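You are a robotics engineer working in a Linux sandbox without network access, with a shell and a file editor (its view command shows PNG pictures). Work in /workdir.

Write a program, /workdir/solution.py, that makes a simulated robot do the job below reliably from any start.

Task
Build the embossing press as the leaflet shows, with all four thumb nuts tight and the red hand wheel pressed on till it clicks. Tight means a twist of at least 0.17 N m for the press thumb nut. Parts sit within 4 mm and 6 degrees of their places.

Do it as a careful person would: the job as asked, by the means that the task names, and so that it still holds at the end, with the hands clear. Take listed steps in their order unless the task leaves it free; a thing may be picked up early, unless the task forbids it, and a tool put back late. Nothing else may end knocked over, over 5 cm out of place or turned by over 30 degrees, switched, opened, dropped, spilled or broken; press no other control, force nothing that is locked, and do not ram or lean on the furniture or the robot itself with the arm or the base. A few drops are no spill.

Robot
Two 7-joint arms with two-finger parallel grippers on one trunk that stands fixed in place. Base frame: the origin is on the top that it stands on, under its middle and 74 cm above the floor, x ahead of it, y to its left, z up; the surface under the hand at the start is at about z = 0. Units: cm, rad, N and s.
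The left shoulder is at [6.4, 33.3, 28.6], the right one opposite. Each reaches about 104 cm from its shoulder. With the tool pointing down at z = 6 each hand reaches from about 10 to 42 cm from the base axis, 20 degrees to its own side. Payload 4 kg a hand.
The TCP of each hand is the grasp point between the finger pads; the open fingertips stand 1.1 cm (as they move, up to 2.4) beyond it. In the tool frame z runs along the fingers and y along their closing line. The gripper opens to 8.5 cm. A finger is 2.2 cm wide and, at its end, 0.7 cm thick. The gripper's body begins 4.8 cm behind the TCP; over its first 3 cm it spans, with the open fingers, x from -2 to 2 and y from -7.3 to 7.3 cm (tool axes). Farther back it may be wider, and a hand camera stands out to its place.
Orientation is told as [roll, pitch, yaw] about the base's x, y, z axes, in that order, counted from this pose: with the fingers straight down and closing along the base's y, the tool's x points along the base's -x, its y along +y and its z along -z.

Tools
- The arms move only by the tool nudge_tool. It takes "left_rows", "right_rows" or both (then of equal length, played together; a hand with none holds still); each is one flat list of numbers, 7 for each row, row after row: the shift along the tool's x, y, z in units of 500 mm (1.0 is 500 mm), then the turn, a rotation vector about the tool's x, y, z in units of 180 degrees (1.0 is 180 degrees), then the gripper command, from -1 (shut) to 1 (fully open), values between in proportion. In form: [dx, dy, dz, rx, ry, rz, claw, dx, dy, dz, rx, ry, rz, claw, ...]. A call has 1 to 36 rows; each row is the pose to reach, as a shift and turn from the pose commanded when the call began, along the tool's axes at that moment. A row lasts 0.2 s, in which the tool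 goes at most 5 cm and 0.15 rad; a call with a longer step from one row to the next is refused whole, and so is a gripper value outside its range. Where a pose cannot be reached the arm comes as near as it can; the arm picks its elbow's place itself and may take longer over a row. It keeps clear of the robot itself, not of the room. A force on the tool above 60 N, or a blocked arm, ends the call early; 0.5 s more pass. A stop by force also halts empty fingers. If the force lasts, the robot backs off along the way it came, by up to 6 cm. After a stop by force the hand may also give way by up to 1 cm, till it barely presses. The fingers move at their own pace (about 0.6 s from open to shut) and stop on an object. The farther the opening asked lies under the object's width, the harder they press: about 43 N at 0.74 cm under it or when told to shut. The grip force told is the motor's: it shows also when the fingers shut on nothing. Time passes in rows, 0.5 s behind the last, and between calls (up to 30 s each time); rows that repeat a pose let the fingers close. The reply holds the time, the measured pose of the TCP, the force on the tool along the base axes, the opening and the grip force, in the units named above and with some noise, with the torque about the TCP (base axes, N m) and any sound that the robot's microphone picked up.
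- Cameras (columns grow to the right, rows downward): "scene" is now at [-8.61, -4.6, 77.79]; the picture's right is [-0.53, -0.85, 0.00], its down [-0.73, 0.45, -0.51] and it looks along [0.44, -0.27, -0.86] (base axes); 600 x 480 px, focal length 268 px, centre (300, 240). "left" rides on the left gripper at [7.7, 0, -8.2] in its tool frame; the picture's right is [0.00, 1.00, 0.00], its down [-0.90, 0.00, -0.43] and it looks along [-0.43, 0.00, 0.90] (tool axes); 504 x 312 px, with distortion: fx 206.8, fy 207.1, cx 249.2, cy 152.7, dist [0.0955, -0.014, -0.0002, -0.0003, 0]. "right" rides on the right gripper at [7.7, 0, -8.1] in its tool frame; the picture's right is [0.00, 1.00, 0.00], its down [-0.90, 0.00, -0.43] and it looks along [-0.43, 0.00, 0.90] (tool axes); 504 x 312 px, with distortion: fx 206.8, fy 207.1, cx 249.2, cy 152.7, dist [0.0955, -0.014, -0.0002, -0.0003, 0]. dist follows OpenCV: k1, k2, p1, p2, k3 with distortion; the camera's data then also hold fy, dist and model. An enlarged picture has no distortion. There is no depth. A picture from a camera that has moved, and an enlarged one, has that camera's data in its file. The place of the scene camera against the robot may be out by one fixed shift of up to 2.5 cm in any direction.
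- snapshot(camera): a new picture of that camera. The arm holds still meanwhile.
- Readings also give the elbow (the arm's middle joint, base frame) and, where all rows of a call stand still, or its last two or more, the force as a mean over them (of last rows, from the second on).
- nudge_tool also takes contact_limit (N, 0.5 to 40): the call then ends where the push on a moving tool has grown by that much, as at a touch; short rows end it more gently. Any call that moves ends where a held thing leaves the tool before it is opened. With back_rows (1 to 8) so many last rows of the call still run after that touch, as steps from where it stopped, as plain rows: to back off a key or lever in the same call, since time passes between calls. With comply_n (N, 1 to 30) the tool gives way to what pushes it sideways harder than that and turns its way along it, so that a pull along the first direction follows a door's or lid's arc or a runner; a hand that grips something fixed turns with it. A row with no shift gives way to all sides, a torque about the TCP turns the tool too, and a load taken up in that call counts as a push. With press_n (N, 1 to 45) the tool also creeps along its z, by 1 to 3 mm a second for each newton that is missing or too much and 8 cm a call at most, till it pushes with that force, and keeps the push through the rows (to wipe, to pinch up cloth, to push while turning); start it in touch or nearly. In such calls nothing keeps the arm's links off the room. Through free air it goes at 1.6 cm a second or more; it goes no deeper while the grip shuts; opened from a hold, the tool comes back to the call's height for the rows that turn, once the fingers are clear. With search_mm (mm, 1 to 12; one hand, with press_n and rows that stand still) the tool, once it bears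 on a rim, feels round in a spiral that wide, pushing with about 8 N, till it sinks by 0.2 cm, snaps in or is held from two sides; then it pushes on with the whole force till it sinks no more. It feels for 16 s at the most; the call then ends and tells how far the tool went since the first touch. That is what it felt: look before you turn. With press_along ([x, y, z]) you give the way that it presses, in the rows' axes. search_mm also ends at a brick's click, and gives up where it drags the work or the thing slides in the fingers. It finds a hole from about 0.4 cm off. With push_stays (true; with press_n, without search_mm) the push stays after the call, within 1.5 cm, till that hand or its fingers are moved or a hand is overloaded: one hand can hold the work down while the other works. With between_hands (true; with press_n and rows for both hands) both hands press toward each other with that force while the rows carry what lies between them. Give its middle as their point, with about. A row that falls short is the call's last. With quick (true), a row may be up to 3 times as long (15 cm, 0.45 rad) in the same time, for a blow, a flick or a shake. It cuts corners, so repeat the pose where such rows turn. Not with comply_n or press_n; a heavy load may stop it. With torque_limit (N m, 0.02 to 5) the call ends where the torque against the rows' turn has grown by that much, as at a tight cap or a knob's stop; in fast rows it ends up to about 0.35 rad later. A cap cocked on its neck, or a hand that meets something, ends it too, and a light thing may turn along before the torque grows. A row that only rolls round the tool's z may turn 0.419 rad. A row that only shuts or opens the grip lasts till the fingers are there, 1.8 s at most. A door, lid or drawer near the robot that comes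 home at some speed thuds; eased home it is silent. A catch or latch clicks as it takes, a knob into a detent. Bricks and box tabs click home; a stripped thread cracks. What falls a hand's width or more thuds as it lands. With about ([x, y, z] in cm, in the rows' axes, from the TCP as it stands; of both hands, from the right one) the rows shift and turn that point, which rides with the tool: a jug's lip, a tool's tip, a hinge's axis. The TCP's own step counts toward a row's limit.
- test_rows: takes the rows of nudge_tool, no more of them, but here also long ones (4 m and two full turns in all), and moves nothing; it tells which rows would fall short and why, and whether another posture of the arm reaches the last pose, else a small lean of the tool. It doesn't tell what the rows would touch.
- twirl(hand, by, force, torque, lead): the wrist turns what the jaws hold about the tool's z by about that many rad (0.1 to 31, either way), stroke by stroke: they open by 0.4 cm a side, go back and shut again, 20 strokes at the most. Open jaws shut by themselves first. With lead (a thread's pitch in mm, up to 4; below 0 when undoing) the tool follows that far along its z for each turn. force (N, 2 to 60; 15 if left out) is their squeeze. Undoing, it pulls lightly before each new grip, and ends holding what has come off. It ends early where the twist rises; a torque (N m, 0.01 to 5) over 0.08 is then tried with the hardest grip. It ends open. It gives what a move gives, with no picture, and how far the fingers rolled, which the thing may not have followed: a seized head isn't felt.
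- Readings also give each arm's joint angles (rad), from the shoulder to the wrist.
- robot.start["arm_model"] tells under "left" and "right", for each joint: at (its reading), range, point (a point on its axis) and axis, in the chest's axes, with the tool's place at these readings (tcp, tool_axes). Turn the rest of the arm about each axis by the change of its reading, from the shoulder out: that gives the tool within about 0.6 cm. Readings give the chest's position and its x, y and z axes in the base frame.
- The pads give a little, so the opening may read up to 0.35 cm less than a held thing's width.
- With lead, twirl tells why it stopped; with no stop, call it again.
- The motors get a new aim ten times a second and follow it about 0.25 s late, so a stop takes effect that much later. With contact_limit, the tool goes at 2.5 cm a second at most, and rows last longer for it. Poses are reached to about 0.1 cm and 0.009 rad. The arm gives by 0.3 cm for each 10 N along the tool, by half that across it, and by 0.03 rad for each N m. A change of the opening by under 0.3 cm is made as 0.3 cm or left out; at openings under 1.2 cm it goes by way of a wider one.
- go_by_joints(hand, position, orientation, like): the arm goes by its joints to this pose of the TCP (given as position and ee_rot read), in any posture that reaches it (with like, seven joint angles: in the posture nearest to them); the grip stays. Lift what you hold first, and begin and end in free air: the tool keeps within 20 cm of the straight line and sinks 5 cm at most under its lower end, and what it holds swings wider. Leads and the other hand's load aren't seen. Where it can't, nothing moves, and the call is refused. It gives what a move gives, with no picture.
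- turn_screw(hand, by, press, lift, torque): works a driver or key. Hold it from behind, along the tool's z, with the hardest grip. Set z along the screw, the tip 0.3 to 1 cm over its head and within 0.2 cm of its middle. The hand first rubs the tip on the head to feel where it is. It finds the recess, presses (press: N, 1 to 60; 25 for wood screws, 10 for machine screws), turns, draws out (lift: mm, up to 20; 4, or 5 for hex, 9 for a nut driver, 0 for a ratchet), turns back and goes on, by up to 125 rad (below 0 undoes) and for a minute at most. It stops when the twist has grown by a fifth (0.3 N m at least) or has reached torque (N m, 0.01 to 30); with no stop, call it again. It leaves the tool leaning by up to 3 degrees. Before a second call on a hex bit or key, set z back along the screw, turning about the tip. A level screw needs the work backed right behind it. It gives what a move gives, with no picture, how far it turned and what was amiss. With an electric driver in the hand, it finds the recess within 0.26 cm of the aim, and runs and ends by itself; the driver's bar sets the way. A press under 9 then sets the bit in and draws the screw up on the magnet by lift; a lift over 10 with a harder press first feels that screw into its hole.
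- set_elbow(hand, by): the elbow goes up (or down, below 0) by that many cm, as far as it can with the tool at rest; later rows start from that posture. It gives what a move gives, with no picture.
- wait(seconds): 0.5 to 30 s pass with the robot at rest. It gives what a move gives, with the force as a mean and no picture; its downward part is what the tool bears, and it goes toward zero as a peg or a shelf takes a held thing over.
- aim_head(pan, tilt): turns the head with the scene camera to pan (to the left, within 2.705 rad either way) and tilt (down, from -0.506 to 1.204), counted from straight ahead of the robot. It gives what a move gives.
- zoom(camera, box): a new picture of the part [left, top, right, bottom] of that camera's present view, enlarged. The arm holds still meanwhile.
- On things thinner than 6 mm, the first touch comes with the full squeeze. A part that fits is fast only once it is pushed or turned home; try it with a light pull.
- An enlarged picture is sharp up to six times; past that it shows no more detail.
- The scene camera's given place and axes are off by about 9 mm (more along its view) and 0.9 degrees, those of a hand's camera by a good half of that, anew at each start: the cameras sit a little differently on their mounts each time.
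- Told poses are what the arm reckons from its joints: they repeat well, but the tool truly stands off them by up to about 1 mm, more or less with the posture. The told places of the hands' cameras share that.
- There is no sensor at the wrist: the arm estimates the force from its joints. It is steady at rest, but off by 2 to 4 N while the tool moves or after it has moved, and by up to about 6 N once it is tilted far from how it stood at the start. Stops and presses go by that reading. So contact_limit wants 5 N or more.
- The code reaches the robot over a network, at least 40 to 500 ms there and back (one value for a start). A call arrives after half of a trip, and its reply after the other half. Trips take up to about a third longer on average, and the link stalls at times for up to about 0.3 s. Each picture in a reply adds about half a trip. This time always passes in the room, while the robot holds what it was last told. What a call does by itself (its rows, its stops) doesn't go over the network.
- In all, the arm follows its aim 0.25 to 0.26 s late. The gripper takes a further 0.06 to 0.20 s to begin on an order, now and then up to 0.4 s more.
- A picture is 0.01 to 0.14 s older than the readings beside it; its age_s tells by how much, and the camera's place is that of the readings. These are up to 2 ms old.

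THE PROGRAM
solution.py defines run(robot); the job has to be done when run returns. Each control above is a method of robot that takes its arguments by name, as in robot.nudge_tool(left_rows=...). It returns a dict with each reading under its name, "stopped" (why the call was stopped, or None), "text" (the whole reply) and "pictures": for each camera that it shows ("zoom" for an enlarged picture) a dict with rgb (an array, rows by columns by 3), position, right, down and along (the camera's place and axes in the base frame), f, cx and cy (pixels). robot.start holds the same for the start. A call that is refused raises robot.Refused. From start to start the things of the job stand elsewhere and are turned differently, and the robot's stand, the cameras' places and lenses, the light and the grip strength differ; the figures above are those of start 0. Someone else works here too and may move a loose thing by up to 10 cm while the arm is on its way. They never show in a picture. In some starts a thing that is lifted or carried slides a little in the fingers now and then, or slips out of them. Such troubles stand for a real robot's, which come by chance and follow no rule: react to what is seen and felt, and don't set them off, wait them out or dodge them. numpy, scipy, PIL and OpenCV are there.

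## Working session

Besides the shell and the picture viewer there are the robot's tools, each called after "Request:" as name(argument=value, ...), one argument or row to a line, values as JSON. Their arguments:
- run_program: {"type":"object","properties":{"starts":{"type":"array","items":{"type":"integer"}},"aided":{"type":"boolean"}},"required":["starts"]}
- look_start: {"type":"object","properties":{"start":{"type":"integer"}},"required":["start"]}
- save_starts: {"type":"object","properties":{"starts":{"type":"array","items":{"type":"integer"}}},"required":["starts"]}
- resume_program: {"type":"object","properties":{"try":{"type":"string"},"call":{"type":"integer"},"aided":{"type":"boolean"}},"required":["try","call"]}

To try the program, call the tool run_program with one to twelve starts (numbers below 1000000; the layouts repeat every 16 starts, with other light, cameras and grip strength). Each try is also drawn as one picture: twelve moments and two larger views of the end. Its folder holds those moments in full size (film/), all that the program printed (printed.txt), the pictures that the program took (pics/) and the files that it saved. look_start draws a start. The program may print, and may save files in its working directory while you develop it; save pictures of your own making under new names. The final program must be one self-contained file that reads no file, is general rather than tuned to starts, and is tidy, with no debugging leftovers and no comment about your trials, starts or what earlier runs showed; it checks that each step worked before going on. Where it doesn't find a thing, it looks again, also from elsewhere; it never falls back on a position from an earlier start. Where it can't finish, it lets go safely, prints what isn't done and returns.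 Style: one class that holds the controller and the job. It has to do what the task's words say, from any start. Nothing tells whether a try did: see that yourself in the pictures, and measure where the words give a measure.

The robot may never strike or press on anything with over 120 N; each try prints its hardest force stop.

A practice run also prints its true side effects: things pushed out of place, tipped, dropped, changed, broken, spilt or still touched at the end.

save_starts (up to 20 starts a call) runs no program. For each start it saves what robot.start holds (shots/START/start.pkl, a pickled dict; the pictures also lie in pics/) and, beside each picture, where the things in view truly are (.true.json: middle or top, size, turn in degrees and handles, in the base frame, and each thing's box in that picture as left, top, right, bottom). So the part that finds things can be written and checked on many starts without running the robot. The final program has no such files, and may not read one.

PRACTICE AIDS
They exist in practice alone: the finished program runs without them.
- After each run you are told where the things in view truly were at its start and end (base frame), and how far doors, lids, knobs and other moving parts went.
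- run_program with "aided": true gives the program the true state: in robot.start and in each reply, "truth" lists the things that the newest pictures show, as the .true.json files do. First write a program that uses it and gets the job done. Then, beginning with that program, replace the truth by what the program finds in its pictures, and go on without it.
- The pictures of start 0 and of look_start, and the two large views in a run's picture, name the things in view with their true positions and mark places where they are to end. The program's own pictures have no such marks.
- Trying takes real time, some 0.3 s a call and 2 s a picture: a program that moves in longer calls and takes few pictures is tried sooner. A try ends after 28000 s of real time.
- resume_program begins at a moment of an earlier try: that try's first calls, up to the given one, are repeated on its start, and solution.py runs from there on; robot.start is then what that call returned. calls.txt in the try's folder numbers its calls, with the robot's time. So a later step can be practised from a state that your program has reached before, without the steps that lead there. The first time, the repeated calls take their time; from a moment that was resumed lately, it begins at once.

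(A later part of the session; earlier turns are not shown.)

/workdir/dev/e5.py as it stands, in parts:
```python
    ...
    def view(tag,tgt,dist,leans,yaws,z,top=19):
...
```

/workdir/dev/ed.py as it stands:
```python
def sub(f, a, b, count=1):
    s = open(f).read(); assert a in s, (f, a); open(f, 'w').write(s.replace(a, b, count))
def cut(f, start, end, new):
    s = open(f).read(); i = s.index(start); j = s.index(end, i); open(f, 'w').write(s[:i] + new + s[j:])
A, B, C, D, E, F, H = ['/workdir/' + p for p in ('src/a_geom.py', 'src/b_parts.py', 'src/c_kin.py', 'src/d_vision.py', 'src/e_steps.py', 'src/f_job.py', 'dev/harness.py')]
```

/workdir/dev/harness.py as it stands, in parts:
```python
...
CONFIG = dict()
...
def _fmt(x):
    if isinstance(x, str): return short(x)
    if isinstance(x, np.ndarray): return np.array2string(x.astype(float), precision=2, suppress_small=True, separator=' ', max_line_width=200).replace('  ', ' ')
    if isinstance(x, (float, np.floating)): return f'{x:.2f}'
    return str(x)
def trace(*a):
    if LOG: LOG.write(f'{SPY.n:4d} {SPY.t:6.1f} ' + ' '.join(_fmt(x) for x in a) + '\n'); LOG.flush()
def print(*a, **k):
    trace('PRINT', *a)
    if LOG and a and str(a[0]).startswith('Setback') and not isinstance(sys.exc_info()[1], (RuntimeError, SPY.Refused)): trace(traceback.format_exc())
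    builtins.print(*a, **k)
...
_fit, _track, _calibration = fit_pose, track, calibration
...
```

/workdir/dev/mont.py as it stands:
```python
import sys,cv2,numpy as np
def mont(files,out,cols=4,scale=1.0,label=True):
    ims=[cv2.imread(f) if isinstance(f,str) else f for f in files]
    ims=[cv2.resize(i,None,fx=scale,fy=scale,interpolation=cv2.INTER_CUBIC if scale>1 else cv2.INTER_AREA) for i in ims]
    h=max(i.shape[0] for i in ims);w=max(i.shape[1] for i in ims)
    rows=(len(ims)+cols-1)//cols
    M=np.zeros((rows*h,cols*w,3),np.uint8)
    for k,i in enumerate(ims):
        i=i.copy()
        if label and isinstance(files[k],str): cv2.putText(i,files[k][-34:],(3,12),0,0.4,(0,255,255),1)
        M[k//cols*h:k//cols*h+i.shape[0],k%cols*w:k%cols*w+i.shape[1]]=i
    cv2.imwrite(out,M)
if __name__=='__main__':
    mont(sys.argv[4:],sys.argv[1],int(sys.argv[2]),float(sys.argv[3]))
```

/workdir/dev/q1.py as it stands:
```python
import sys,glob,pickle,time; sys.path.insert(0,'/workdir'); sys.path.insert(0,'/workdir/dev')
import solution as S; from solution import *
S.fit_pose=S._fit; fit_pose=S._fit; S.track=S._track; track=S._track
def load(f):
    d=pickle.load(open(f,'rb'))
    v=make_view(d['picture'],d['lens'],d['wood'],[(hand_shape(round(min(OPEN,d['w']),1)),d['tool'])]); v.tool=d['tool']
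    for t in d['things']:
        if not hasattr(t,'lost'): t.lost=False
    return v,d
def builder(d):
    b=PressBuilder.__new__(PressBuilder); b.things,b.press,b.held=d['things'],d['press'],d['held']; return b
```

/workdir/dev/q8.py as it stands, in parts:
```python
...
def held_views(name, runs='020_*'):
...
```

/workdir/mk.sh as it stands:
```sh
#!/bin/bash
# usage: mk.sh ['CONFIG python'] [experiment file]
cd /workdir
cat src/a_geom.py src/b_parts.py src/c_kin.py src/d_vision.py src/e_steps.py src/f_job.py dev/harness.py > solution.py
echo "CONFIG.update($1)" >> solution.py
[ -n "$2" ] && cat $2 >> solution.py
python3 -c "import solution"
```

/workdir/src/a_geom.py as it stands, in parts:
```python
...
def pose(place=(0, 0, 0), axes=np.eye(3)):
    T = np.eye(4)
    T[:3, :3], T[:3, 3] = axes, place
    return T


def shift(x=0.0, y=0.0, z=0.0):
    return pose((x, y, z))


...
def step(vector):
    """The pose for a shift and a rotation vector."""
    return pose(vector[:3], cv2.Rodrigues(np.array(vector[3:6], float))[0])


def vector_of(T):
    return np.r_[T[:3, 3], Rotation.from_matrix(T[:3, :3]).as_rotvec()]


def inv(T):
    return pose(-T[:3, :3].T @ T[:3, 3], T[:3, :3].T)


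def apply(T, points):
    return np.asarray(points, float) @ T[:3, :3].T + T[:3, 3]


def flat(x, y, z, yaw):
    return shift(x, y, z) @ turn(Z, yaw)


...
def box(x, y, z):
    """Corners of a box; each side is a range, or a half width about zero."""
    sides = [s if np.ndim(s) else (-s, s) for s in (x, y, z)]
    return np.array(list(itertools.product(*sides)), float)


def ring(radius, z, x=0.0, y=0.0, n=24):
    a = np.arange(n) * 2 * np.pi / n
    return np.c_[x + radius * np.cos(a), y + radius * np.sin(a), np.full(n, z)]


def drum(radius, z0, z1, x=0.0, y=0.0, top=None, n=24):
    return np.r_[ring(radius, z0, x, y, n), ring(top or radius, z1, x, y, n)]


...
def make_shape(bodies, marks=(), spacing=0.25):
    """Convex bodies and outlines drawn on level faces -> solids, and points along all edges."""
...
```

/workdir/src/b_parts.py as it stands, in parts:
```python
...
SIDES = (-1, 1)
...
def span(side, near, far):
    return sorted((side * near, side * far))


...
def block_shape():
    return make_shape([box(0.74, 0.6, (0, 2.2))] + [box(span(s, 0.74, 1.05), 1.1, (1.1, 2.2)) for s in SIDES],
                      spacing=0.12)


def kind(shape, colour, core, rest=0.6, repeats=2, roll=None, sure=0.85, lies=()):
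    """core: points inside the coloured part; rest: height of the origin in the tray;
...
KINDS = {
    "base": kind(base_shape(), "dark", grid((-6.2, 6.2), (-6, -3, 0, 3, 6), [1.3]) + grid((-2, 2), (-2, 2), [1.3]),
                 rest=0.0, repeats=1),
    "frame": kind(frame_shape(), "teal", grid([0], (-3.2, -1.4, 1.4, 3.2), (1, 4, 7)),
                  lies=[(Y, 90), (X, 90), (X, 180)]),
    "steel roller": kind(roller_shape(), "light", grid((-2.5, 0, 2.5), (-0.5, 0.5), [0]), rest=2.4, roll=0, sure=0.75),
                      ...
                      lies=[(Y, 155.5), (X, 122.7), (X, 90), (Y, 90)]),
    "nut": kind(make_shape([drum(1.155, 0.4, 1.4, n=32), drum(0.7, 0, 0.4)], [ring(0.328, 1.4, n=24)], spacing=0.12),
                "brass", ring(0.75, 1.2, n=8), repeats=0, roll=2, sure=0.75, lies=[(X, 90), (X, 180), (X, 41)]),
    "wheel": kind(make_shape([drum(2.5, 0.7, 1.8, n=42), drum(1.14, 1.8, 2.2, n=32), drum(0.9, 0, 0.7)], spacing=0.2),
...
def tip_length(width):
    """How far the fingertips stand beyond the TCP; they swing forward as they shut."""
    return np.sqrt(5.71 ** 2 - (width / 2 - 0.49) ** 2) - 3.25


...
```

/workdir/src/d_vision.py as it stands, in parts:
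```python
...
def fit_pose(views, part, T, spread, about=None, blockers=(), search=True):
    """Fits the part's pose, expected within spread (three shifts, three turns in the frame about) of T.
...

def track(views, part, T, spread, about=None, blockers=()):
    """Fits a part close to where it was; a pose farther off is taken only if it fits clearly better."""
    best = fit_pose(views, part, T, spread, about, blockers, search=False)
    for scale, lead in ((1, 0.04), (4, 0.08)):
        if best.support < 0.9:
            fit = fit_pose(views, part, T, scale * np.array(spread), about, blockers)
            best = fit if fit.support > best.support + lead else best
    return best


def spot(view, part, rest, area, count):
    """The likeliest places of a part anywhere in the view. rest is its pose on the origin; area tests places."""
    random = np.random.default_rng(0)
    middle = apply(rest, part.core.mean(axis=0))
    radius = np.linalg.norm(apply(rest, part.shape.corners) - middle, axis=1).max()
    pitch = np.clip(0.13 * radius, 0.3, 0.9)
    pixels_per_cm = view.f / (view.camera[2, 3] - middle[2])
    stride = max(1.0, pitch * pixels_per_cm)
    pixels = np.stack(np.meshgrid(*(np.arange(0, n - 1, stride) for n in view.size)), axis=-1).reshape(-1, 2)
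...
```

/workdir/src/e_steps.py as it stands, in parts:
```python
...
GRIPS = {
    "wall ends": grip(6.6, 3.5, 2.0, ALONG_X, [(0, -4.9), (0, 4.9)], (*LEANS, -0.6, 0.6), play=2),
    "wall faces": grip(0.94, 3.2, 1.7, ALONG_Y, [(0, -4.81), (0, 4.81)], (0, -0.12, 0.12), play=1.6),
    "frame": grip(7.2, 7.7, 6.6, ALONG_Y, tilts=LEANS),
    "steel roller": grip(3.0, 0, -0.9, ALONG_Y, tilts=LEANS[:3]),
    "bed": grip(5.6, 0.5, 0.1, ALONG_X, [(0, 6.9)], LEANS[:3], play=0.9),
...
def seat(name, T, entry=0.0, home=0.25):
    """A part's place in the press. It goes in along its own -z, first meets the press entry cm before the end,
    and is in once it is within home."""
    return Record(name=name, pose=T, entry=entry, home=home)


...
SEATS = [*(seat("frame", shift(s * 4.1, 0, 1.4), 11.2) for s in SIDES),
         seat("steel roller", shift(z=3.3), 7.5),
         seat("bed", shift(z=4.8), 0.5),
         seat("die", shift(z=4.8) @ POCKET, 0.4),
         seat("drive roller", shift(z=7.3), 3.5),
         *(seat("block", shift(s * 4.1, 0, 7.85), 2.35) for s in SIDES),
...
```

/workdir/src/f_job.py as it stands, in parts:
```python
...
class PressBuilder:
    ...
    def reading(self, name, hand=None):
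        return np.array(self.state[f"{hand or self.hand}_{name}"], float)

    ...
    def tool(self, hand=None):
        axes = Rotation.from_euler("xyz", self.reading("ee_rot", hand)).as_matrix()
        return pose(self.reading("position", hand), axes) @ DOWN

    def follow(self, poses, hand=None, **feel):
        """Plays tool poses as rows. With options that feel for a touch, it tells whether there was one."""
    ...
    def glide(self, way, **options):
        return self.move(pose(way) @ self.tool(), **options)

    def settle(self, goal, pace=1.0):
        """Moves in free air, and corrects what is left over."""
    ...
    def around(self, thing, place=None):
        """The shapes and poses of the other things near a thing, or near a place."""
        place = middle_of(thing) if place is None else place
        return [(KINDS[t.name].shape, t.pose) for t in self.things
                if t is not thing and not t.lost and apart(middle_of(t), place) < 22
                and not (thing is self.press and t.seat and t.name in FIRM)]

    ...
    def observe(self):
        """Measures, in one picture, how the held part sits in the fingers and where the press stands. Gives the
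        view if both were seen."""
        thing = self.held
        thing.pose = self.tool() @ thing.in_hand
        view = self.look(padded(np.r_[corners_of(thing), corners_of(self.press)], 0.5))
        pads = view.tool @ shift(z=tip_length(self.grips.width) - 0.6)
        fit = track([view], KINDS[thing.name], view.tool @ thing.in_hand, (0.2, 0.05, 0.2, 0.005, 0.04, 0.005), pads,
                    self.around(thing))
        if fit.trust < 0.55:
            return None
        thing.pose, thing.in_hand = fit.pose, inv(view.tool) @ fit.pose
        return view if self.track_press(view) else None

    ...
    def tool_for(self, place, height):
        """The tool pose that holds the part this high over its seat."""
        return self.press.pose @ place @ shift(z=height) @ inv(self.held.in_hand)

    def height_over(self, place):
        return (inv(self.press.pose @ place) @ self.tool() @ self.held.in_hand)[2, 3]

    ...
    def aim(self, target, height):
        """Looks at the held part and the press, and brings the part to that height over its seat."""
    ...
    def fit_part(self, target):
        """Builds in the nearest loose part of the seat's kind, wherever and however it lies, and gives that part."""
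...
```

View /tmp/m1.jpg

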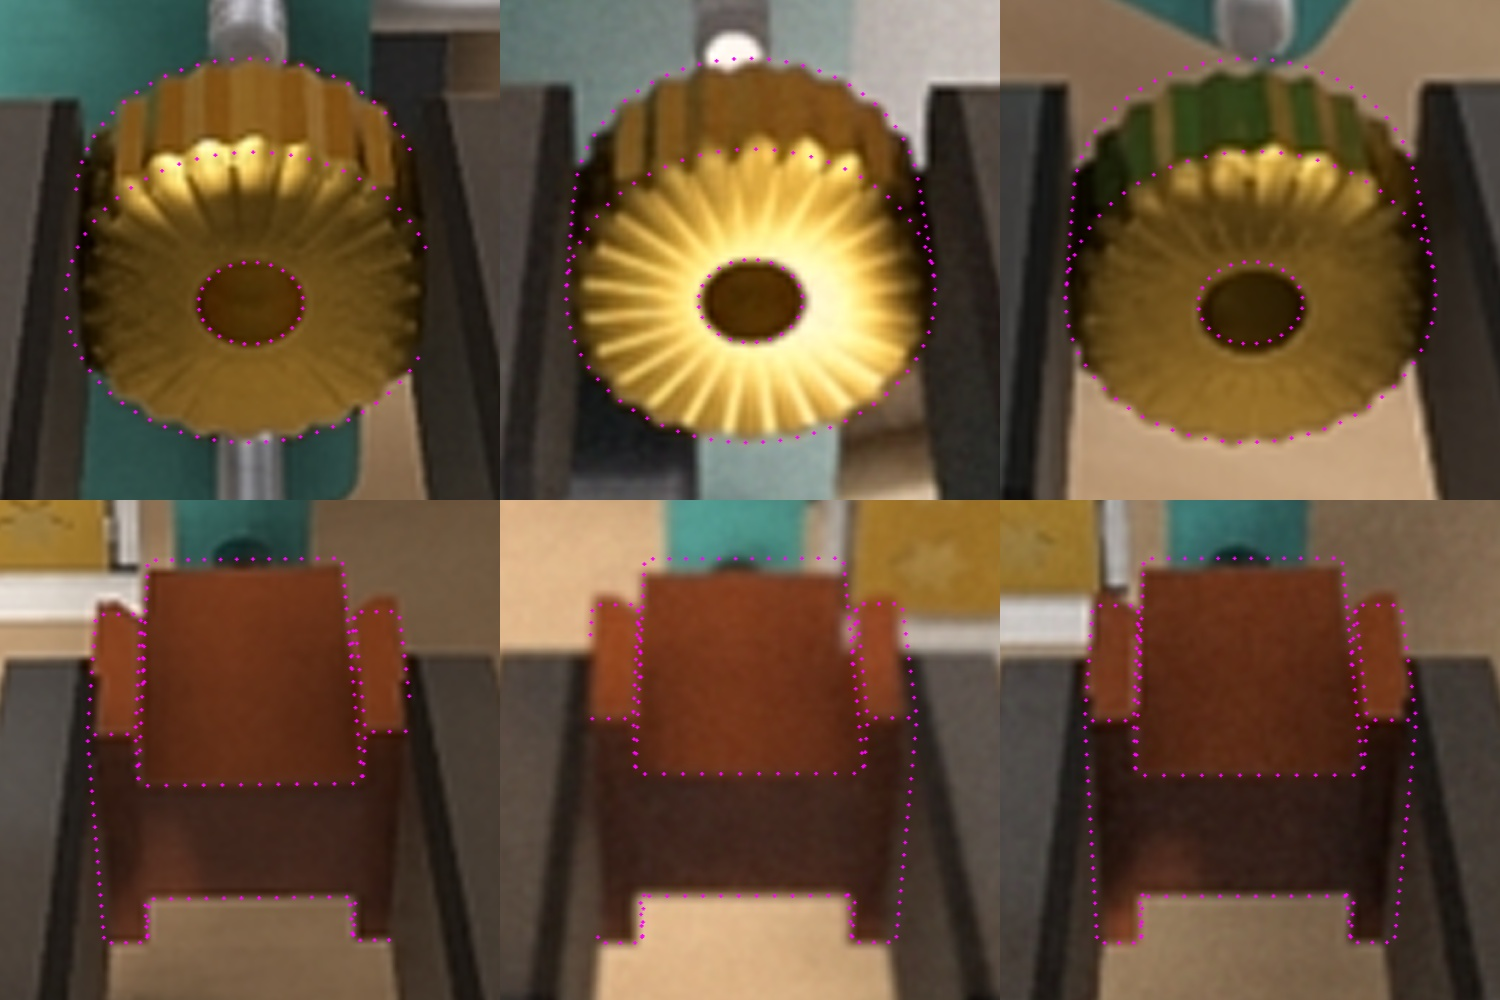

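```bash
cd /workdir && cat > dev/q9.py <<'E'
from q8 import *
name=sys.argv[1]
def nut(p): return make_shape([drum(p['rl'], p['zl'], 1.4, n=32, top=p['rt']), drum(0.7, 0, p['zl'])], [ring(p['rh'], 1.4, n=24)], spacing=0.12)
def block(p): return make_shape([box(p['cx'], p['cy'], (p['z0'], 2.2))] + [box(span(s, p['cx'], p['ox']), p['oy'], (p['z1'], 2.2)) for s in SIDES], spacing=0.12)
P={'nut':dict(rl=1.155,rt=1.155,zl=0.4,rh=0.328),'block':dict(cx=0.74,cy=0.6,z0=0,ox=1.05,oy=1.1,z1=1.1)}[name]
make={'nut':nut,'block':block}[name]
data=[]
for f in held_views(name)[::2 if name=='nut' else 1]:
    v,d=load(f); t=d['held']; pads=v.tool@shift(z=tip_length(GRIPS[name].width)-0.6)
    g=fit_pose([v],KINDS[name],v.tool@t.in_hand,(0.2,0.1,0.001,0.001,0.001,0.001),pads,[]); v.edges={}; v.colours={k:c for k,c in v.colours.items() if k==KINDS[name].colour}
    data.append((v,g.pose,pads,t.in_hand))
def score(p,show=False):
    part=Record(**{**vars(KINDS[name]),'shape':make(p)})
    fs=[fit_pose([v],part,T,(0.2,0.1,0.001,0.001,0.001,0.001),pads,[],search=False) for v,T,pads,H in data]
    if show:
        c=part.core.mean(axis=0)
        dd=np.array([apply(inv(v.tool)@f.pose,c)-apply(H,c) for f,(v,T,pads,H) in zip(fs,data)]); print('fixed z',dd.mean(0).round(3),dd.std(0).round(3))
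        gs=[fit_pose([v],part,f.pose,(0.8,0.2,0.8,0.005,0.04,0.005),pads,[]) for f,(v,T,pads,H) in zip(fs,data)]
        dd=np.array([apply(inv(v.tool)@f.pose,c)-apply(H,c) for f,(v,T,pads,H) in zip(gs,data)]); print('free   ',dd.mean(0).round(3),dd.std(0).round(3))
    return np.mean([f.support for f in fs])
best=score(P,True); print(best)
for h in (0.04,0.02,0.01):
  for _ in range(2):
    for k in P:
        for sg in (1,-1):
            moved=False
            while True:
                q={**P,k:round(P[k]+sg*h,3)}; s=score(q)
                if s>best: best,P,moved=s,q,True
                else: break
            if moved: break
  print(h,P,round(best,4),flush=True)
score(P,True)
E
(python3 dev/q9.py nut > /tmp/nut.txt 2>&1 &) ; time python3 dev/q9.py block; cat /tmp/nut.txt
```

```text
fixed z [0.021 0.015 0.   ] [0.077 0.069 0.   ]
free    [-0.174  0.011  0.243] [0.119 0.076 0.099]
0.8313850393927065
0.04 {'cx': 0.74, 'cy': 0.56, 'z0': 0.08, 'ox': 1.01, 'oy': 1.1, 'z1': 1.06} 0.8914
0.02 {'cx': 0.74, 'cy': 0.58, 'z0': 0.1, 'ox': 1.01, 'oy': 1.1, 'z1': 1.04} 0.8965
0.01 {'cx': 0.74, 'cy': 0.58, 'z0': 0.1, 'ox': 1.0, 'oy': 1.09, 'z1': 1.04} 0.8974
fixed z [0.025 0.012 0.   ] [0.079 0.067 0.   ]
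free    [0.015 0.011 0.014] [0.082 0.069 0.06 ]
fixed z [-0.026  0.006  0.   ] [0.068 0.075 0.   ]
free    [-0.235  0.008  0.25 ] [0.115 0.084 0.117]
0.7757689452665332
0.04 {'rl': 1.075, 'rt': 1.155, 'zl': 0.4, 'rh': 0.288} 0.8247
0.02 {'rl': 1.095, 'rt': 1.135, 'zl': 0.42, 'rh': 0.308} 0.835
0.01 {'rl': 1.125, 'rt': 1.145, 'zl': 0.47, 'rh': 0.308} 0.8436
fixed z [-0.009  0.003  0.   ] [0.061 0.079 0.   ]
free    [-0.018  0.007  0.014] [0.088 0.084 0.105]
real	0m50.165s
user	0m51.195s
sys	0m1.123s
```

```bash
cd /workdir && python3 - <<'E'
import glob,re,numpy as np,collections
st=collections.defaultdict(list)
for run in sorted(glob.glob('runs/0[12][019]_*')):
    try: L=open(run+'/log.txt').read().split('\n')
    except: continue
    held=None
    for i,l in enumerate(L):
        m=re.search(r' take (.*?) \d',l)
        if m: held=m[1]; k=0
        if ' lower ' in l and 'True' in l: held=None
        m=re.search(r'track (.*?) trust (\S+) sup (\[.*?\]) \[(.*)\]',l)
        if m and m[1]==held and 'track press' in L[i+1]:
            s=np.array(m[4].split(),float); k+=1
            if k==1: st[held].append(s)
            perp=abs(s[0]*0.76+s[2]*0.65); al=abs(-s[0]*0.65+s[2]*0.76)
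            if perp>0.2 or abs(s[4])>0.035 or (al>0.25 and held not in('nut','block')): print(run[5:],l.split()[0],held,k,m[3],s)
for k,v in st.items(): v=np.array(v); print(k,len(v),v.mean(0).round(2),v.std(0).round(2))
E
```

```text
020_start56 358 nut 1 [0.71 0.68 0.84] [-0.06  0.1   0.1  -0.   -0.07 -0.  ]
020_start56 396 nut 1 [0.77 0.77 0.87] [-0.06  0.06  0.22 -0.   -0.06 -0.  ]
020_start57 798 nut 1 [0.69 0.69 0.9 ] [-0.3   0.09  0.28  0.    0.04  0.  ]
020_start57 1001 nut 1 [0.61 0.62 0.83] [-0.21  0.12  0.23  0.    0.05 -0.  ]
020_start58 585 nut 1 [0.71 0.71 0.87] [-0.21  0.11  0.26 -0.   -0.05 -0.  ]
020_start59 200 die 1 [0.71 0.71 0.83] [ 0.26  0.08 -0.01  0.   -0.11 -0.  ]
020_start59 204 die 2 [0.75 0.78 0.98] [-0.14  0.01  0.03  0.    0.1  -0.  ]
020_start59 534 nut 1 [0.71 0.71 0.9 ] [-0.17  0.09  0.18  0.    0.09 -0.  ]
020_start61 191 die 1 [0.83 0.83 0.94] [-0.06 -0.1   0.16 -0.   -0.08 -0.  ]
020_start61 748 nut 1 [0.73 0.73 0.88] [-0.31 -0.11  0.27  0.   -0.04 -0.  ]
020_start62 197 bed 1 [0.79 0.79 0.79] [-0.03  0.02  0.01 -0.    0.04 -0.  ]
020_start63 387 nut 1 [0.68 0.68 0.88] [-0.09 -0.1   0.22 -0.   -0.05 -0.  ]
020_start63 501 nut 1 [0.8 0.81 0.89] [-0.06 -0.07  0.25  0.   -0.05 -0.  ]
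020_start65 265 bed 1 [0.77 0.83 0.82] [ 0.43  0.06  0.2  -0.   -0.03 -0.  ]
020_start65 269 bed 2 [0.76 0.76 0.87] [ 1.01  0.01  0.33  0.   -0.03  0.  ]
020_start65 713 nut 1 [0.78 0.78 0.88] [-0.3   0.05  0.33 -0.    0.04  0.  ]
020_start66 231 drive roller 1 [0.3 0.75 0.82] [-0.23 -0.07 -0.54 -0.   -0.   -0.  ]
020_start67 197 die 1 [0.75 0.66 0.86] [ 0.26 -0.05 -0.08  0.   -0.09  0.  ]
020_start67 201 die 2 [0.73 0.76 0.95] [-0.17 -0.01  0.08  0.    0.08 -0.  ]
020_start67 791 nut 1 [0.72 0.72 0.91] [-0.37  0.01  0.44  0.    0.04 -0.  ]
frame 23 [ 0.01 -0.01  0.02  0.   -0.    0.  ] [0.07 0.05 0.02 0.   0.   0.  ]
steel roller 12 [ 0.07 -0.02 -0.07  0.    0.01  0.  ] [0.05 0.04 0.02 0.   0.01 0.  ]
bed 13 [ 0.12 -0.   -0.02  0.    0.    0.  ] [0.12 0.05 0.07 0.   0.01 0.  ]
die 12 [ 0.02 -0.01  0.    0.   -0.03  0.  ] [0.12 0.05 0.06 0.   0.04 0.  ]
drive roller 12 [-0.03 -0.01  0.    0.   -0.01  0.  ] [0.07 0.05 0.17 0.   0.01 0.  ]
block 24 [-0.08  0.01  0.12  0.   -0.    0.  ] [0.12 0.06 0.15 0.   0.01 0.  ]
top plate 13 [ 0.04 -0.01 -0.01  0.    0.    0.  ] [0.06 0.04 0.02 0.   0.   0.  ]
nut 50 [-0.14  0.01  0.16  0.    0.    0.  ] [0.13 0.07 0.13 0.   0.03 0.  ]
wheel 12 [ 0.04 -0.02 -0.11  0.    0.01  0.  ] [0.05 0.05 0.07 0.   0.01 0.  ]
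```

```bash
cd /workdir && grep -l "search_mm" dev/*.py src_v1/* src_v2/* 2>/dev/null; grep -c -i "search" runs/*/calls.txt runs/*/printed.txt runs/*/log.txt 2>/dev/null | grep -v ":0" | head; head -c 600 runs/020_start57/calls.txt; echo; cat dev/taps.py | head -30; python3 dev/mont.py /tmp/m1.jpg 2 1.0 runs/020_start65/fit_0265.jpg runs/020_start65/fit_0269.jpg runs/020_start59/fit_0200.jpg runs/020_start66/fit_0231.jpg
```

```text
1 3.4 s go_by_joints
2 4.6 s nudge_tool
3 7.0 s go_by_joints
4 8.2 s nudge_tool
5 8.6 s zoom
6 12.8 s go_by_joints
7 14.0 s nudge_tool
8 14.4 s zoom
9 20.6 s go_by_joints
10 21.9 s nudge_tool
11 22.2 s zoom
12 28.2 s go_by_joints
13 29.5 s nudge_tool
14 29.8 s zoom
15 35.7 s go_by_joints
16 37.0 s nudge_tool
17 37.5 s zoom
18 45.5 s go_by_joints
19 46.8 s nudge_tool
20 47.1 s zoom
21 50.4 s go_by_joints
22 51.6 s nudge_tool
23 52.0 s zoom
24 55.4 s go_by_joints
25 56.7 s nudge_tool
26 57.0 s zoom
27 61.9 s go_by_joints
28 63.2 s nudge_tool
29 63.5 s zoom
30 74.0 s go_by_joints
31 75.3 s nudge_
import sys,glob,re,collections
out=collections.defaultdict(list)
for f in sorted(glob.glob(f'/workdir/runs/{sys.argv[1]}*/log.txt') or glob.glob(f'/workdir/runs/{sys.argv[1]}*/printed.txt')):
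    cur=None
    for l in open(f):
        m=re.search(r'checkpoint (.*) cpu',l)
        if m and m[1]!='twirl': cur=[]; out[m[1]].append(cur)
        m=re.search(r' lower .*?(-?\d+\.\d+) \[',l)
        if m and cur is not None: cur.append(float(m[1]))
for k,v in out.items():
    v=[c for c in v if c]
    if v: print(k,' | '.join(f'{len(c)-1}@{c[0]:.1f}>{c[-1]:.2f}' if len(c)>1 else f'{c[0]:.2f}' for c in v))
```

View /tmp/m1.jpg

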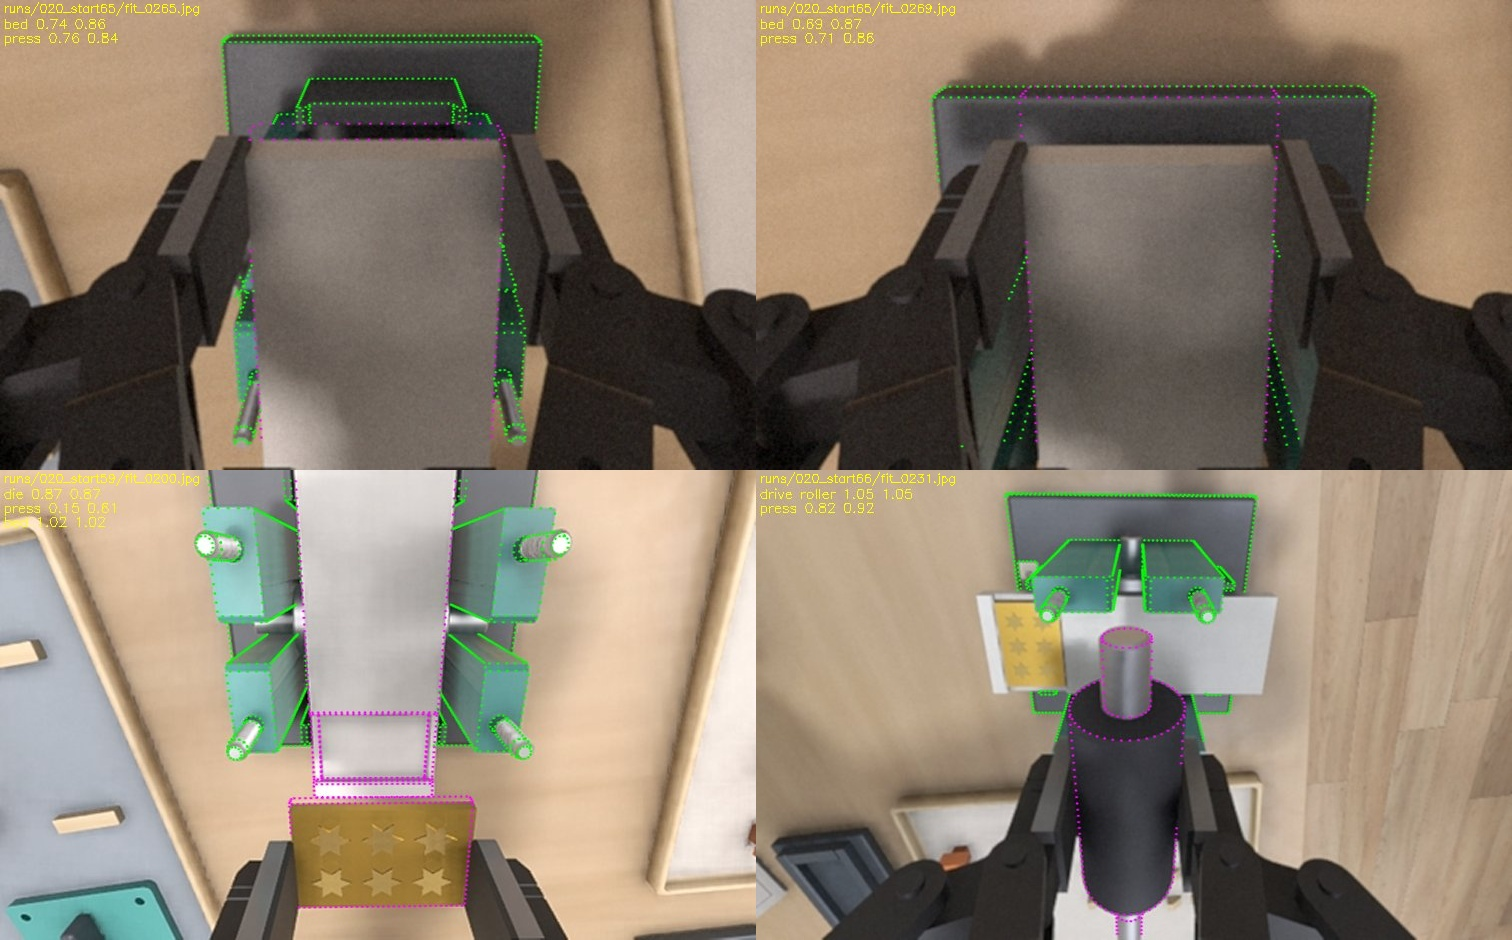

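```bash
cd /workdir && cp -r src src_v3 && PYTHONPATH=dev python3 - <<'E'
from ed import *
sub(B,'''    return make_shape([box(0.74, 0.6, (0, 2.2))] + [box(span(s, 0.74, 1.05), 1.1, (1.1, 2.2)) for s in SIDES],
                      spacing=0.12)''','''    cheeks = [box(span(s, 0.74, 1.0), 1.09, (1.04, 2.2)) for s in SIDES]
    return make_shape([box(0.74, 0.58, (0.1, 2.2)), box(0.65, 0.5, (0, 0.1)), *cheeks], spacing=0.12)


def nut_shape():
    return make_shape([drum(1.125, 0.47, 1.4, top=1.145, n=32), drum(0.7, 0, 0.47)], [ring(0.308, 1.4)], spacing=0.12)''')
sub(B,'''    "nut": kind(make_shape([drum(1.155, 0.4, 1.4, n=32), drum(0.7, 0, 0.4)], [ring(0.328, 1.4, n=24)], spacing=0.12),
                "brass", ring(0.75, 1.2, n=8), repeats=0, roll=2, sure=0.75, lies=[(X, 90), (X, 180), (X, 41)]),''','''    "nut": kind(nut_shape(), "brass", ring(0.75, 1.2, n=8), repeats=0, roll=2, sure=0.75,
                lies=[(X, 90), (X, 180), (X, 41)]),''')
E
./mk.sh "keep=True" && cat > dev/q10.py <<'E'
from q8 import *
for name in sys.argv[1:]:
    out=[]
    for f in held_views(name):
        v,d=load(f); t=d['held']; b=builder(d); pads=v.tool@shift(z=tip_length(GRIPS[name].width)-0.6); c=KINDS[name].core.mean(axis=0); row=[]
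        for sp,se in (((0.12,0.06,0.04,0.005,0.015,0.005),False),((0.12,0.06,0.04,0.005,0.015,0.005),True),((0.6,0.06,0.6,0.005,0.12,0.005),True)):
            g=fit_pose([v],KINDS[name],v.tool@t.in_hand,sp,pads,b.around(t),search=se)
            row+=[*g.step[[0,1,2,4]],g.support]
        out.append(row)
        if row[14]>max(row[4],row[9])+0.04 or abs(row[9]-row[4])>0.04: print('  ',f[18:],np.round(row,2))
    out=np.array(out); np.set_printoptions(linewidth=200,suppress=True); print(name,len(out)); print(' mean',out.mean(0).round(2)); print(' std ',out.std(0).round(2))
E
(python3 dev/q10.py nut block wheel > /tmp/a.txt 2>&1 &); python3 dev/q10.py frame "steel roller" bed die "drive roller" "top plate"; sleep 10; cat /tmp/a.txt
```

```text
frame 23
 mean [ 0.02 -0.01  0.01 -0.    0.9   0.02 -0.01  0.01 -0.    0.9   0.01 -0.01  0.02 -0.    0.9 ]
 std  [0.06 0.05 0.01 0.   0.02 0.06 0.05 0.01 0.   0.02 0.07 0.05 0.02 0.   0.02]
   start58/view_0178.pkl [ 0.05 -0.01 -0.02  0.    0.8   0.05 -0.01 -0.02  0.    0.8   0.14 -0.01 -0.12  0.01  0.84]
steel roller 12
 mean [ 0.02 -0.02 -0.01  0.    0.8   0.03 -0.02 -0.01  0.    0.79  0.07 -0.02 -0.04 -0.    0.82]
 std  [0.05 0.04 0.01 0.01 0.02 0.05 0.04 0.01 0.   0.02 0.07 0.04 0.06 0.02 0.02]
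   start62/view_0197.pkl [-0.02 -0.    0.01  0.01  0.71 -0.02 -0.    0.01  0.01  0.71  0.02  0.   -0.06  0.05  0.78]
   start65/view_0265.pkl [ 0.1   0.07  0.01 -0.    0.77  0.1   0.07  0.01 -0.    0.77  0.39  0.06  0.25 -0.05  0.82]
   start66/view_0178.pkl [ 0.23 -0.07  0.01 -0.    0.79  0.23 -0.07  0.01 -0.    0.79  0.31 -0.09 -0.09  0.    0.85]
bed 13
 mean [ 0.08  0.   -0.   -0.    0.85  0.08  0.   -0.   -0.    0.85  0.22 -0.   -0.01  0.    0.85]
 std  [0.08 0.05 0.01 0.   0.08 0.08 0.05 0.01 0.   0.08 0.22 0.05 0.1  0.02 0.06]
   start59/view_0200.pkl [ 0.1   0.08  0.   -0.    0.76  0.1   0.02  0.   -0.    0.63  0.26  0.06 -0.01 -0.11  0.78]
   start60/view_0191.pkl [-0.12 -0.08 -0.    0.    0.73 -0.12 -0.08 -0.    0.    0.73 -0.24 -0.02  0.21 -0.05  0.77]
   start61/view_0191.pkl [ 0.05 -0.02 -0.01 -0.01  0.7   0.05 -0.02 -0.01 -0.01  0.71 -0.03 -0.02  0.12 -0.08  0.79]
   start65/view_0328.pkl [-0.06  0.01 -0.    0.    0.81 -0.06  0.01 -0.    0.    0.81 -0.23  0.03  0.25 -0.04  0.87]
   start67/view_0197.pkl [ 0.04 -0.02  0.01  0.    0.74  0.04 -0.02  0.01  0.    0.74  0.26 -0.01 -0.08 -0.09  0.85]
die 12
 mean [-0.   -0.   -0.   -0.    0.81 -0.   -0.01 -0.   -0.    0.8   0.01  0.    0.06 -0.05  0.84]
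 std  [0.08 0.04 0.01 0.   0.1  0.08 0.04 0.01 0.   0.11 0.18 0.03 0.11 0.04 0.08]
   start57/view_0318.pkl [ 0.03  0.03  0.   -0.01  0.83 -0.02  0.03  0.01 -0.    0.83 -0.09  0.04  0.11 -0.03  0.88]
   start60/view_0218.pkl [-0.   -0.04  0.   -0.01  0.78 -0.   -0.04  0.   -0.01  0.78 -0.15 -0.03  0.15 -0.03  0.83]
   start62/view_0250.pkl [ 0.02 -0.02  0.01 -0.    0.72 -0.03 -0.02  0.    0.    0.7  -0.07 -0.03  0.23  0.    0.86]
   start66/view_0231.pkl [ 0.01  0.01 -0.    0.    0.29  0.    0.01 -0.    0.    0.29 -0.16 -0.07 -0.61  0.    0.8 ]
drive roller 12
 mean [ 0.01 -0.    0.01 -0.    0.76  0.02 -0.    0.   -0.    0.76 -0.04 -0.01  0.04 -0.02  0.84]
 std  [0.03 0.04 0.01 0.   0.14 0.05 0.04 0.   0.   0.15 0.09 0.05 0.21 0.01 0.02]
top plate 13
 mean [ 0.04 -0.01 -0.   -0.    0.83  0.04 -0.01 -0.   -0.    0.83  0.04 -0.01 -0.01 -0.    0.84]
 std  [0.06 0.04 0.01 0.   0.04 0.06 0.04 0.01 0.   0.04 0.07 0.04 0.02 0.   0.04]
   start56/view_0358.pkl [ 0.06  0.05  0.01 -0.    0.77  0.06  0.06  0.01 -0.    0.77 -0.1   0.05
  0.23 -0.04  0.82]
   start56/view_0396.pkl [ 0.12  0.04  0.01 -0.    0.79  0.12  0.04  0.01 -0.    0.79  0.12  0.05
  0.03 -0.04  0.84]
   start58/view_0472.pkl [-0.05 -0.01 -0.01 -0.    0.77 -0.05 -0.01 -0.01 -0.    0.77  0.06  0.01
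 -0.21 -0.03  0.89]
   start60/view_0558.pkl [-0.   -0.07 -0.   -0.    0.72  0.   -0.07 -0.   -0.    0.72  0.05 -0.08
 -0.09 -0.04  0.78]
   start60/view_0636.pkl [-0.02 -0.05 -0.   -0.    0.7  -0.02 -0.05 -0.   -0.    0.69 -0.18 -0.05
  0.22 -0.04  0.77]
   start61/view_0618.pkl [-0.09 -0.05 -0.01  0.    0.58 -0.09 -0.05 -0.01  0.    0.59 -0.05 -0.07
 -0.11  0.02  0.65]
   start64/view_0494.pkl [-0.04 -0.02 -0.    0.    0.77 -0.04 -0.02 -0.    0.    0.77 -0.05 -0.02
  0.02  0.05  0.83]
   start65/view_0673.pkl [-0.04  0.03 -0.01 -0.    0.84 -0.04  0.03 -0.01 -0.    0.84  0.06  0.05
 -0.13 -0.    0.89]
   start65/view_0763.pkl [-0.04  0.02 -0.    0.    0.68 -0.04  0.02 -0.    0.    0.68 -0.24  0.02
  0.23 -0.03  0.76]
   start67/view_0791.pkl [-0.03  0.01 -0.    0.    0.77 -0.03  0.01 -0.    0.    0.77 -0.08  0.01
  0.09  0.06  0.86]
nut 50
 mean [ 0.    0.    0.    0.    0.81  0.    0.    0.    0.    0.81 -0.02  0.    0.04  0.    0.84]
 std  [0.05 0.04 0.   0.   0.06 0.05 0.04 0.   0.   0.06 0.08 0.04 0.09 0.03 0.05]
block 24
 mean [ 0.02  0.01  0.   -0.    0.89  0.02  0.01  0.   -0.    0.89  0.01  0.01  0.02 -0.    0.89]
 std  [0.07 0.05 0.01 0.   0.05 0.07 0.05 0.01 0.   0.05 0.09 0.05 0.06 0.01 0.04]
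   start56/view_0513.pkl [-0.03  0.01 -0.01  0.    0.62 -0.03  0.01 -0.01  0.    0.62  0.12  0.03 -0.17  0.04  0.68]
   start60/view_0735.pkl [-0.04 -0.08 -0.    0.    0.59 -0.05 -0.1  -0.    0.    0.6   0.07 -0.13 -0.17  0.01  0.68]
   start61/view_0844.pkl [-0.06 -0.05 -0.01  0.    0.62 -0.06 -0.05 -0.01  0.    0.64  0.12 -0.08 -0.19  0.04  0.69]
   start62/view_0539.pkl [-0.06  0.02 -0.01  0.    0.65 -0.06  0.02 -0.01  0.    0.65  0.16 -0.01 -0.24  0.03  0.71]
wheel 12
 mean [-0.04 -0.01 -0.01  0.    0.63 -0.05 -0.01 -0.01  0.    0.63  0.07 -0.01 -0.13  0.02  0.67]
 std  [0.02 0.04 0.   0.   0.02 0.02 0.04 0.   0.   0.02 0.07 0.06 0.11 0.02 0.02]
```

```bash
cd /workdir && PYTHONPATH=dev python3 - <<'E'
from ed import *
cut(D,'def track(views','def spot(view','''def track(views, part, T, spread, about=None, blockers=(), wide=None):
    """Fits a part close to where it was; a pose in the wide range is taken only if it fits much better."""
    best = fit_pose(views, part, T, spread, about, blockers, search=False)
    for scope, lead in ((spread, 1.05), (wide or 4 * np.array(spread), 1.22)):
        if best.support < 0.92 / lead:
            fit = fit_pose(views, part, T, scope, about, blockers)
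            best = fit if fit.support > lead * best.support else best
    return best


''')
sub(F,'''        fit = track([view], KINDS[thing.name], view.tool @ thing.in_hand, (0.2, 0.05, 0.2, 0.005, 0.04, 0.005), pads,
                    self.around(thing))''','''        fit = track([view], KINDS[thing.name], view.tool @ thing.in_hand, (0.12, 0.06, 0.04, 0.005, 0.015, 0.005), pads,
                    self.around(thing), wide=(0.6, 0.06, 0.6, 0.005, 0.12, 0.005))''')
sub(H,'''def track(views, part, T, spread, about=None, blockers=()):
    _last.clear(); f = _track(views, part, T, spread, about, blockers)''','''def track(views, part, T, spread, about=None, blockers=(), wide=None):
    _last.clear(); f = _track(views, part, T, spread, about, blockers, wide)''')
E
grep -n "def track" -A9 src/d_vision.py; grep "=== 1[023] " runs/020_start60/log.txt; ls runs/020_start60/state_*; cat > dev/x3.py <<'E'

def experiment(b):
    name = CONFIG['part']; target = next(s for s in SEATS if s.name == name and not any(t.seat and t.name == name and np.abs(t.seat.pose - s.pose)[:3, 3].max() < 1 for t in b.things))
    real = b.lower
    def force(): return b.reading('wrist_force') @ b.press.pose[:3, :3]
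    def rub(target):
        axes = (b.press.pose @ target.pose)[:3, :3]; caught = np.inf; text = ''
        while True:
            b.glide(-(b.height_over(target.pose) + 0.45) * axes[:, 2], pace=0.15, contact_limit=7)
            h = b.height_over(target.pose); text += f' |h{h:.2f} F{_fmt(force().round())}'
            if h < target.home or h > caught - 0.2: return h < target.home, text
            caught = h
            b.glide(-CONFIG.get('pre', 0.15) * axes[:, 2]); h = b.height_over(target.pose); text += f' pre{h:.2f} F{_fmt(force().round())}'
            c = b.tool(); mid = apply(b.press.pose @ target.pose, (0, 0, h)); 
            for r in (0.06, 0.12, 0.18, 0.24, 0.3):
                here = b.tool()
                rows = [pose(axes @ p) @ here for p in ring(r, 0, n=10)] + [pose(axes @ (r, 0, 0)) @ here, here]
                b.follow(rows); k = b.height_over(target.pose); text += f' r{r}:{k:.2f},{force()[2]:.0f}'
                if k < h - 0.08: break
            else:
                b.glide(0.3 * axes[:, 2]); return False, text
    def search(target):
        axes = (b.press.pose @ target.pose)[:3, :3]; caught = np.inf; text = ''
        while True:
            b.glide(-(b.height_over(target.pose) + 0.45) * axes[:, 2], pace=0.15, contact_limit=7)
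            h = b.height_over(target.pose); text += f' |h{h:.2f}'
            if h < target.home or h > caught - 0.2: return h < target.home, text
            caught = h
            b.follow([b.tool()] * 3, press_n=10, search_mm=4, press_along=(-axes[:, 2] @ b.tool()[:3, :3]).tolist())
            h = b.height_over(target.pose); text += f' s{h:.2f}'
            b.glide(0.2 * axes[:, 2])
    def trial(target, taps):
        for method in CONFIG['methods']:
            for off in CONFIG['offsets']:
                b.aim(target, target.entry + 0.3); P = b.press.pose
                b.settle(b.tool_for(target.pose @ flat(off[0], off[1], 0, off[2]), target.entry + 0.3))
                ok, text = {'rub': rub, 'search': search}[method](target)
                b.glide((target.entry + 0.5 - b.height_over(target.pose)) * (b.press.pose @ target.pose)[:3, 2], pace=0.3)
                H = b.held.in_hand; b.observe()
                trace('TRIAL', method, off, ok, text, 'moved', vector_of(inv(P) @ b.press.pose)[[0, 1, 5]], 'slid', vector_of(b.held.in_hand @ inv(H))[[0, 2, 4]])
        raise KeyboardInterrupt
    b.lower = trial
    try: b.fit_part(target)
    except KeyboardInterrupt: pass
E
```

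```text
213:def track(views, part, T, spread, about=None, blockers=(), wide=None):
214-    """Fits a part close to where it was; a pose in the wide range is taken only if it fits much better."""
215-    best = fit_pose(views, part, T, spread, about, blockers, search=False)
216-    for scope, lead in ((spread, 1.05), (wide or 4 * np.array(spread), 1.22)):
217-        if best.support < 0.92 / lead:
218-            fit = fit_pose(views, part, T, scope, about, blockers)
219-            best = fit if fit.support > lead * best.support else best
220-    return best
221-
222-
 233  473.4 === 10 fit the block cpu 46
 284  559.8 === 12 fit the top plate cpu 53
 474  818.2 === 12 fit the top plate cpu 57
 505  890.3 === 13 fit the nut cpu 71
runs/020_start60/state_0000.pkl
runs/020_start60/state_0025.pkl
runs/020_start60/state_0037.pkl
runs/020_start60/state_0073.pkl
runs/020_start60/state_0096.pkl
runs/020_start60/state_0122.pkl
runs/020_start60/state_0149.pkl
runs/020_start60/state_0176.pkl
runs/020_start60/state_0202.pkl
runs/020_start60/state_0229.pkl
runs/020_start60/state_0233.pkl
runs/020_start60/state_0258.pkl
runs/020_start60/state_0284.pkl
runs/020_start60/state_0474.pkl
runs/020_start60/state_0505.pkl
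runs/020_start60/state_0543.pkl
runs/020_start60/state_0581.pkl
runs/020_start60/state_0621.pkl
runs/020_start60/state_0716.pkl
```

```bash
cd /workdir && ./mk.sh "resume='/workdir/runs/020_start60/state_0284.pkl',part='top plate',methods=['rub','search'],offsets=[(0,0,0),(0.12,0,0),(-0.12,0,0),(0,0.15,0),(0,-0.15,0),(0,0,0.015),(0,0,-0.015),(0.2,0.15,0.008)]" dev/x3.py
```

```text
(no output)
```

Request:
resume_program(
  try="020_start60",
  call=284,
)

```text
start 60: the program ran to its end; ended at 1069 s after 276 calls; force stops 0; side effects: ep bridge is still touched; picture: runs/021_start60/film.png
truly, at the start (base frame, cm): embossing press base middle [24.8, -39.9, 6.3], turned 32.0 degrees; teal side frame middle [19.7, -73.7, 5.0], turned 88.0 degrees; orange pressure block middle [17.6, -60.6, 1.7], turned 88.0 degrees; teal side frame middle [19.9, -68.2, 5.0], turned 88.0 degrees; orange pressure block middle [23.1, -60.7, 1.7], turned 88.0 degrees; steel roller middle [29.4, -66.4, 2.4], turned 104.0 degrees; black drive roller middle [36.9, -66.6, 2.4], turned -101.0 degrees; white press bed middle [31.1, -20.7, 1.9], turned 83.0 degrees; brass star die middle [37.5, -14.2, 1.6], turned 83.0 degrees; teal top plate middle [17.7, -15.7, 2.1], turned 83.0 degrees; press thumb nut middle [17.6, -4.3, 1.3], turned 83.0 degrees; press thumb nut middle [23.3, -5.0, 1.3], turned 83.0 degrees; press thumb nut middle [29.1, -5.7, 1.3], turned 83.0 degrees; press thumb nut middle [34.8, -6.5, 1.3], turned 83.0 degrees; red hand wheel middle [29.2, -12.4, 1.7], turned 83.0 degrees; press bed tray middle [27.5, -13.4, 0.8], turned 83.0 degrees
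truly, at the end (base frame, cm): embossing press base middle [34.9, -42.1, 6.3], turned -107.0 degrees; teal side frame middle [33.7, -46.1, 5.8], turned 73.0 degrees; orange pressure block middle [33.7, -46.1, 9.0], turned 73.0 degrees; teal side frame middle [36.1, -38.2, 5.8], turned 73.0 degrees; orange pressure block middle [36.2, -38.2, 9.0], turned 73.0 degrees; steel roller middle [34.9, -42.2, 3.3], turned -17.0 degrees; black drive roller middle [34.6, -43.2, 7.3], turned -17.0 degrees; white press bed middle [34.9, -42.2, 5.3], turned -107.0 degrees; brass star die middle [30.0, -40.7, 5.5], turned 72.0 degrees; teal top plate middle [34.9, -42.1, 14.6], turned 73.0 degrees; press thumb nut middle [17.6, -4.3, 1.3], turned 83.0 degrees; press thumb nut middle [23.3, -5.0, 1.3], turned 83.0 degrees; press thumb nut middle [29.1, -5.7, 1.3], turned 83.0 degrees; press thumb nut middle [34.8, -6.5, 1.3], turned 83.0 degrees; red hand wheel middle [29.2, -12.4, 1.7], turned 83.0 degrees; press roller tray middle [28.4, -66.4, 0.9], turned 88.0 degrees
```

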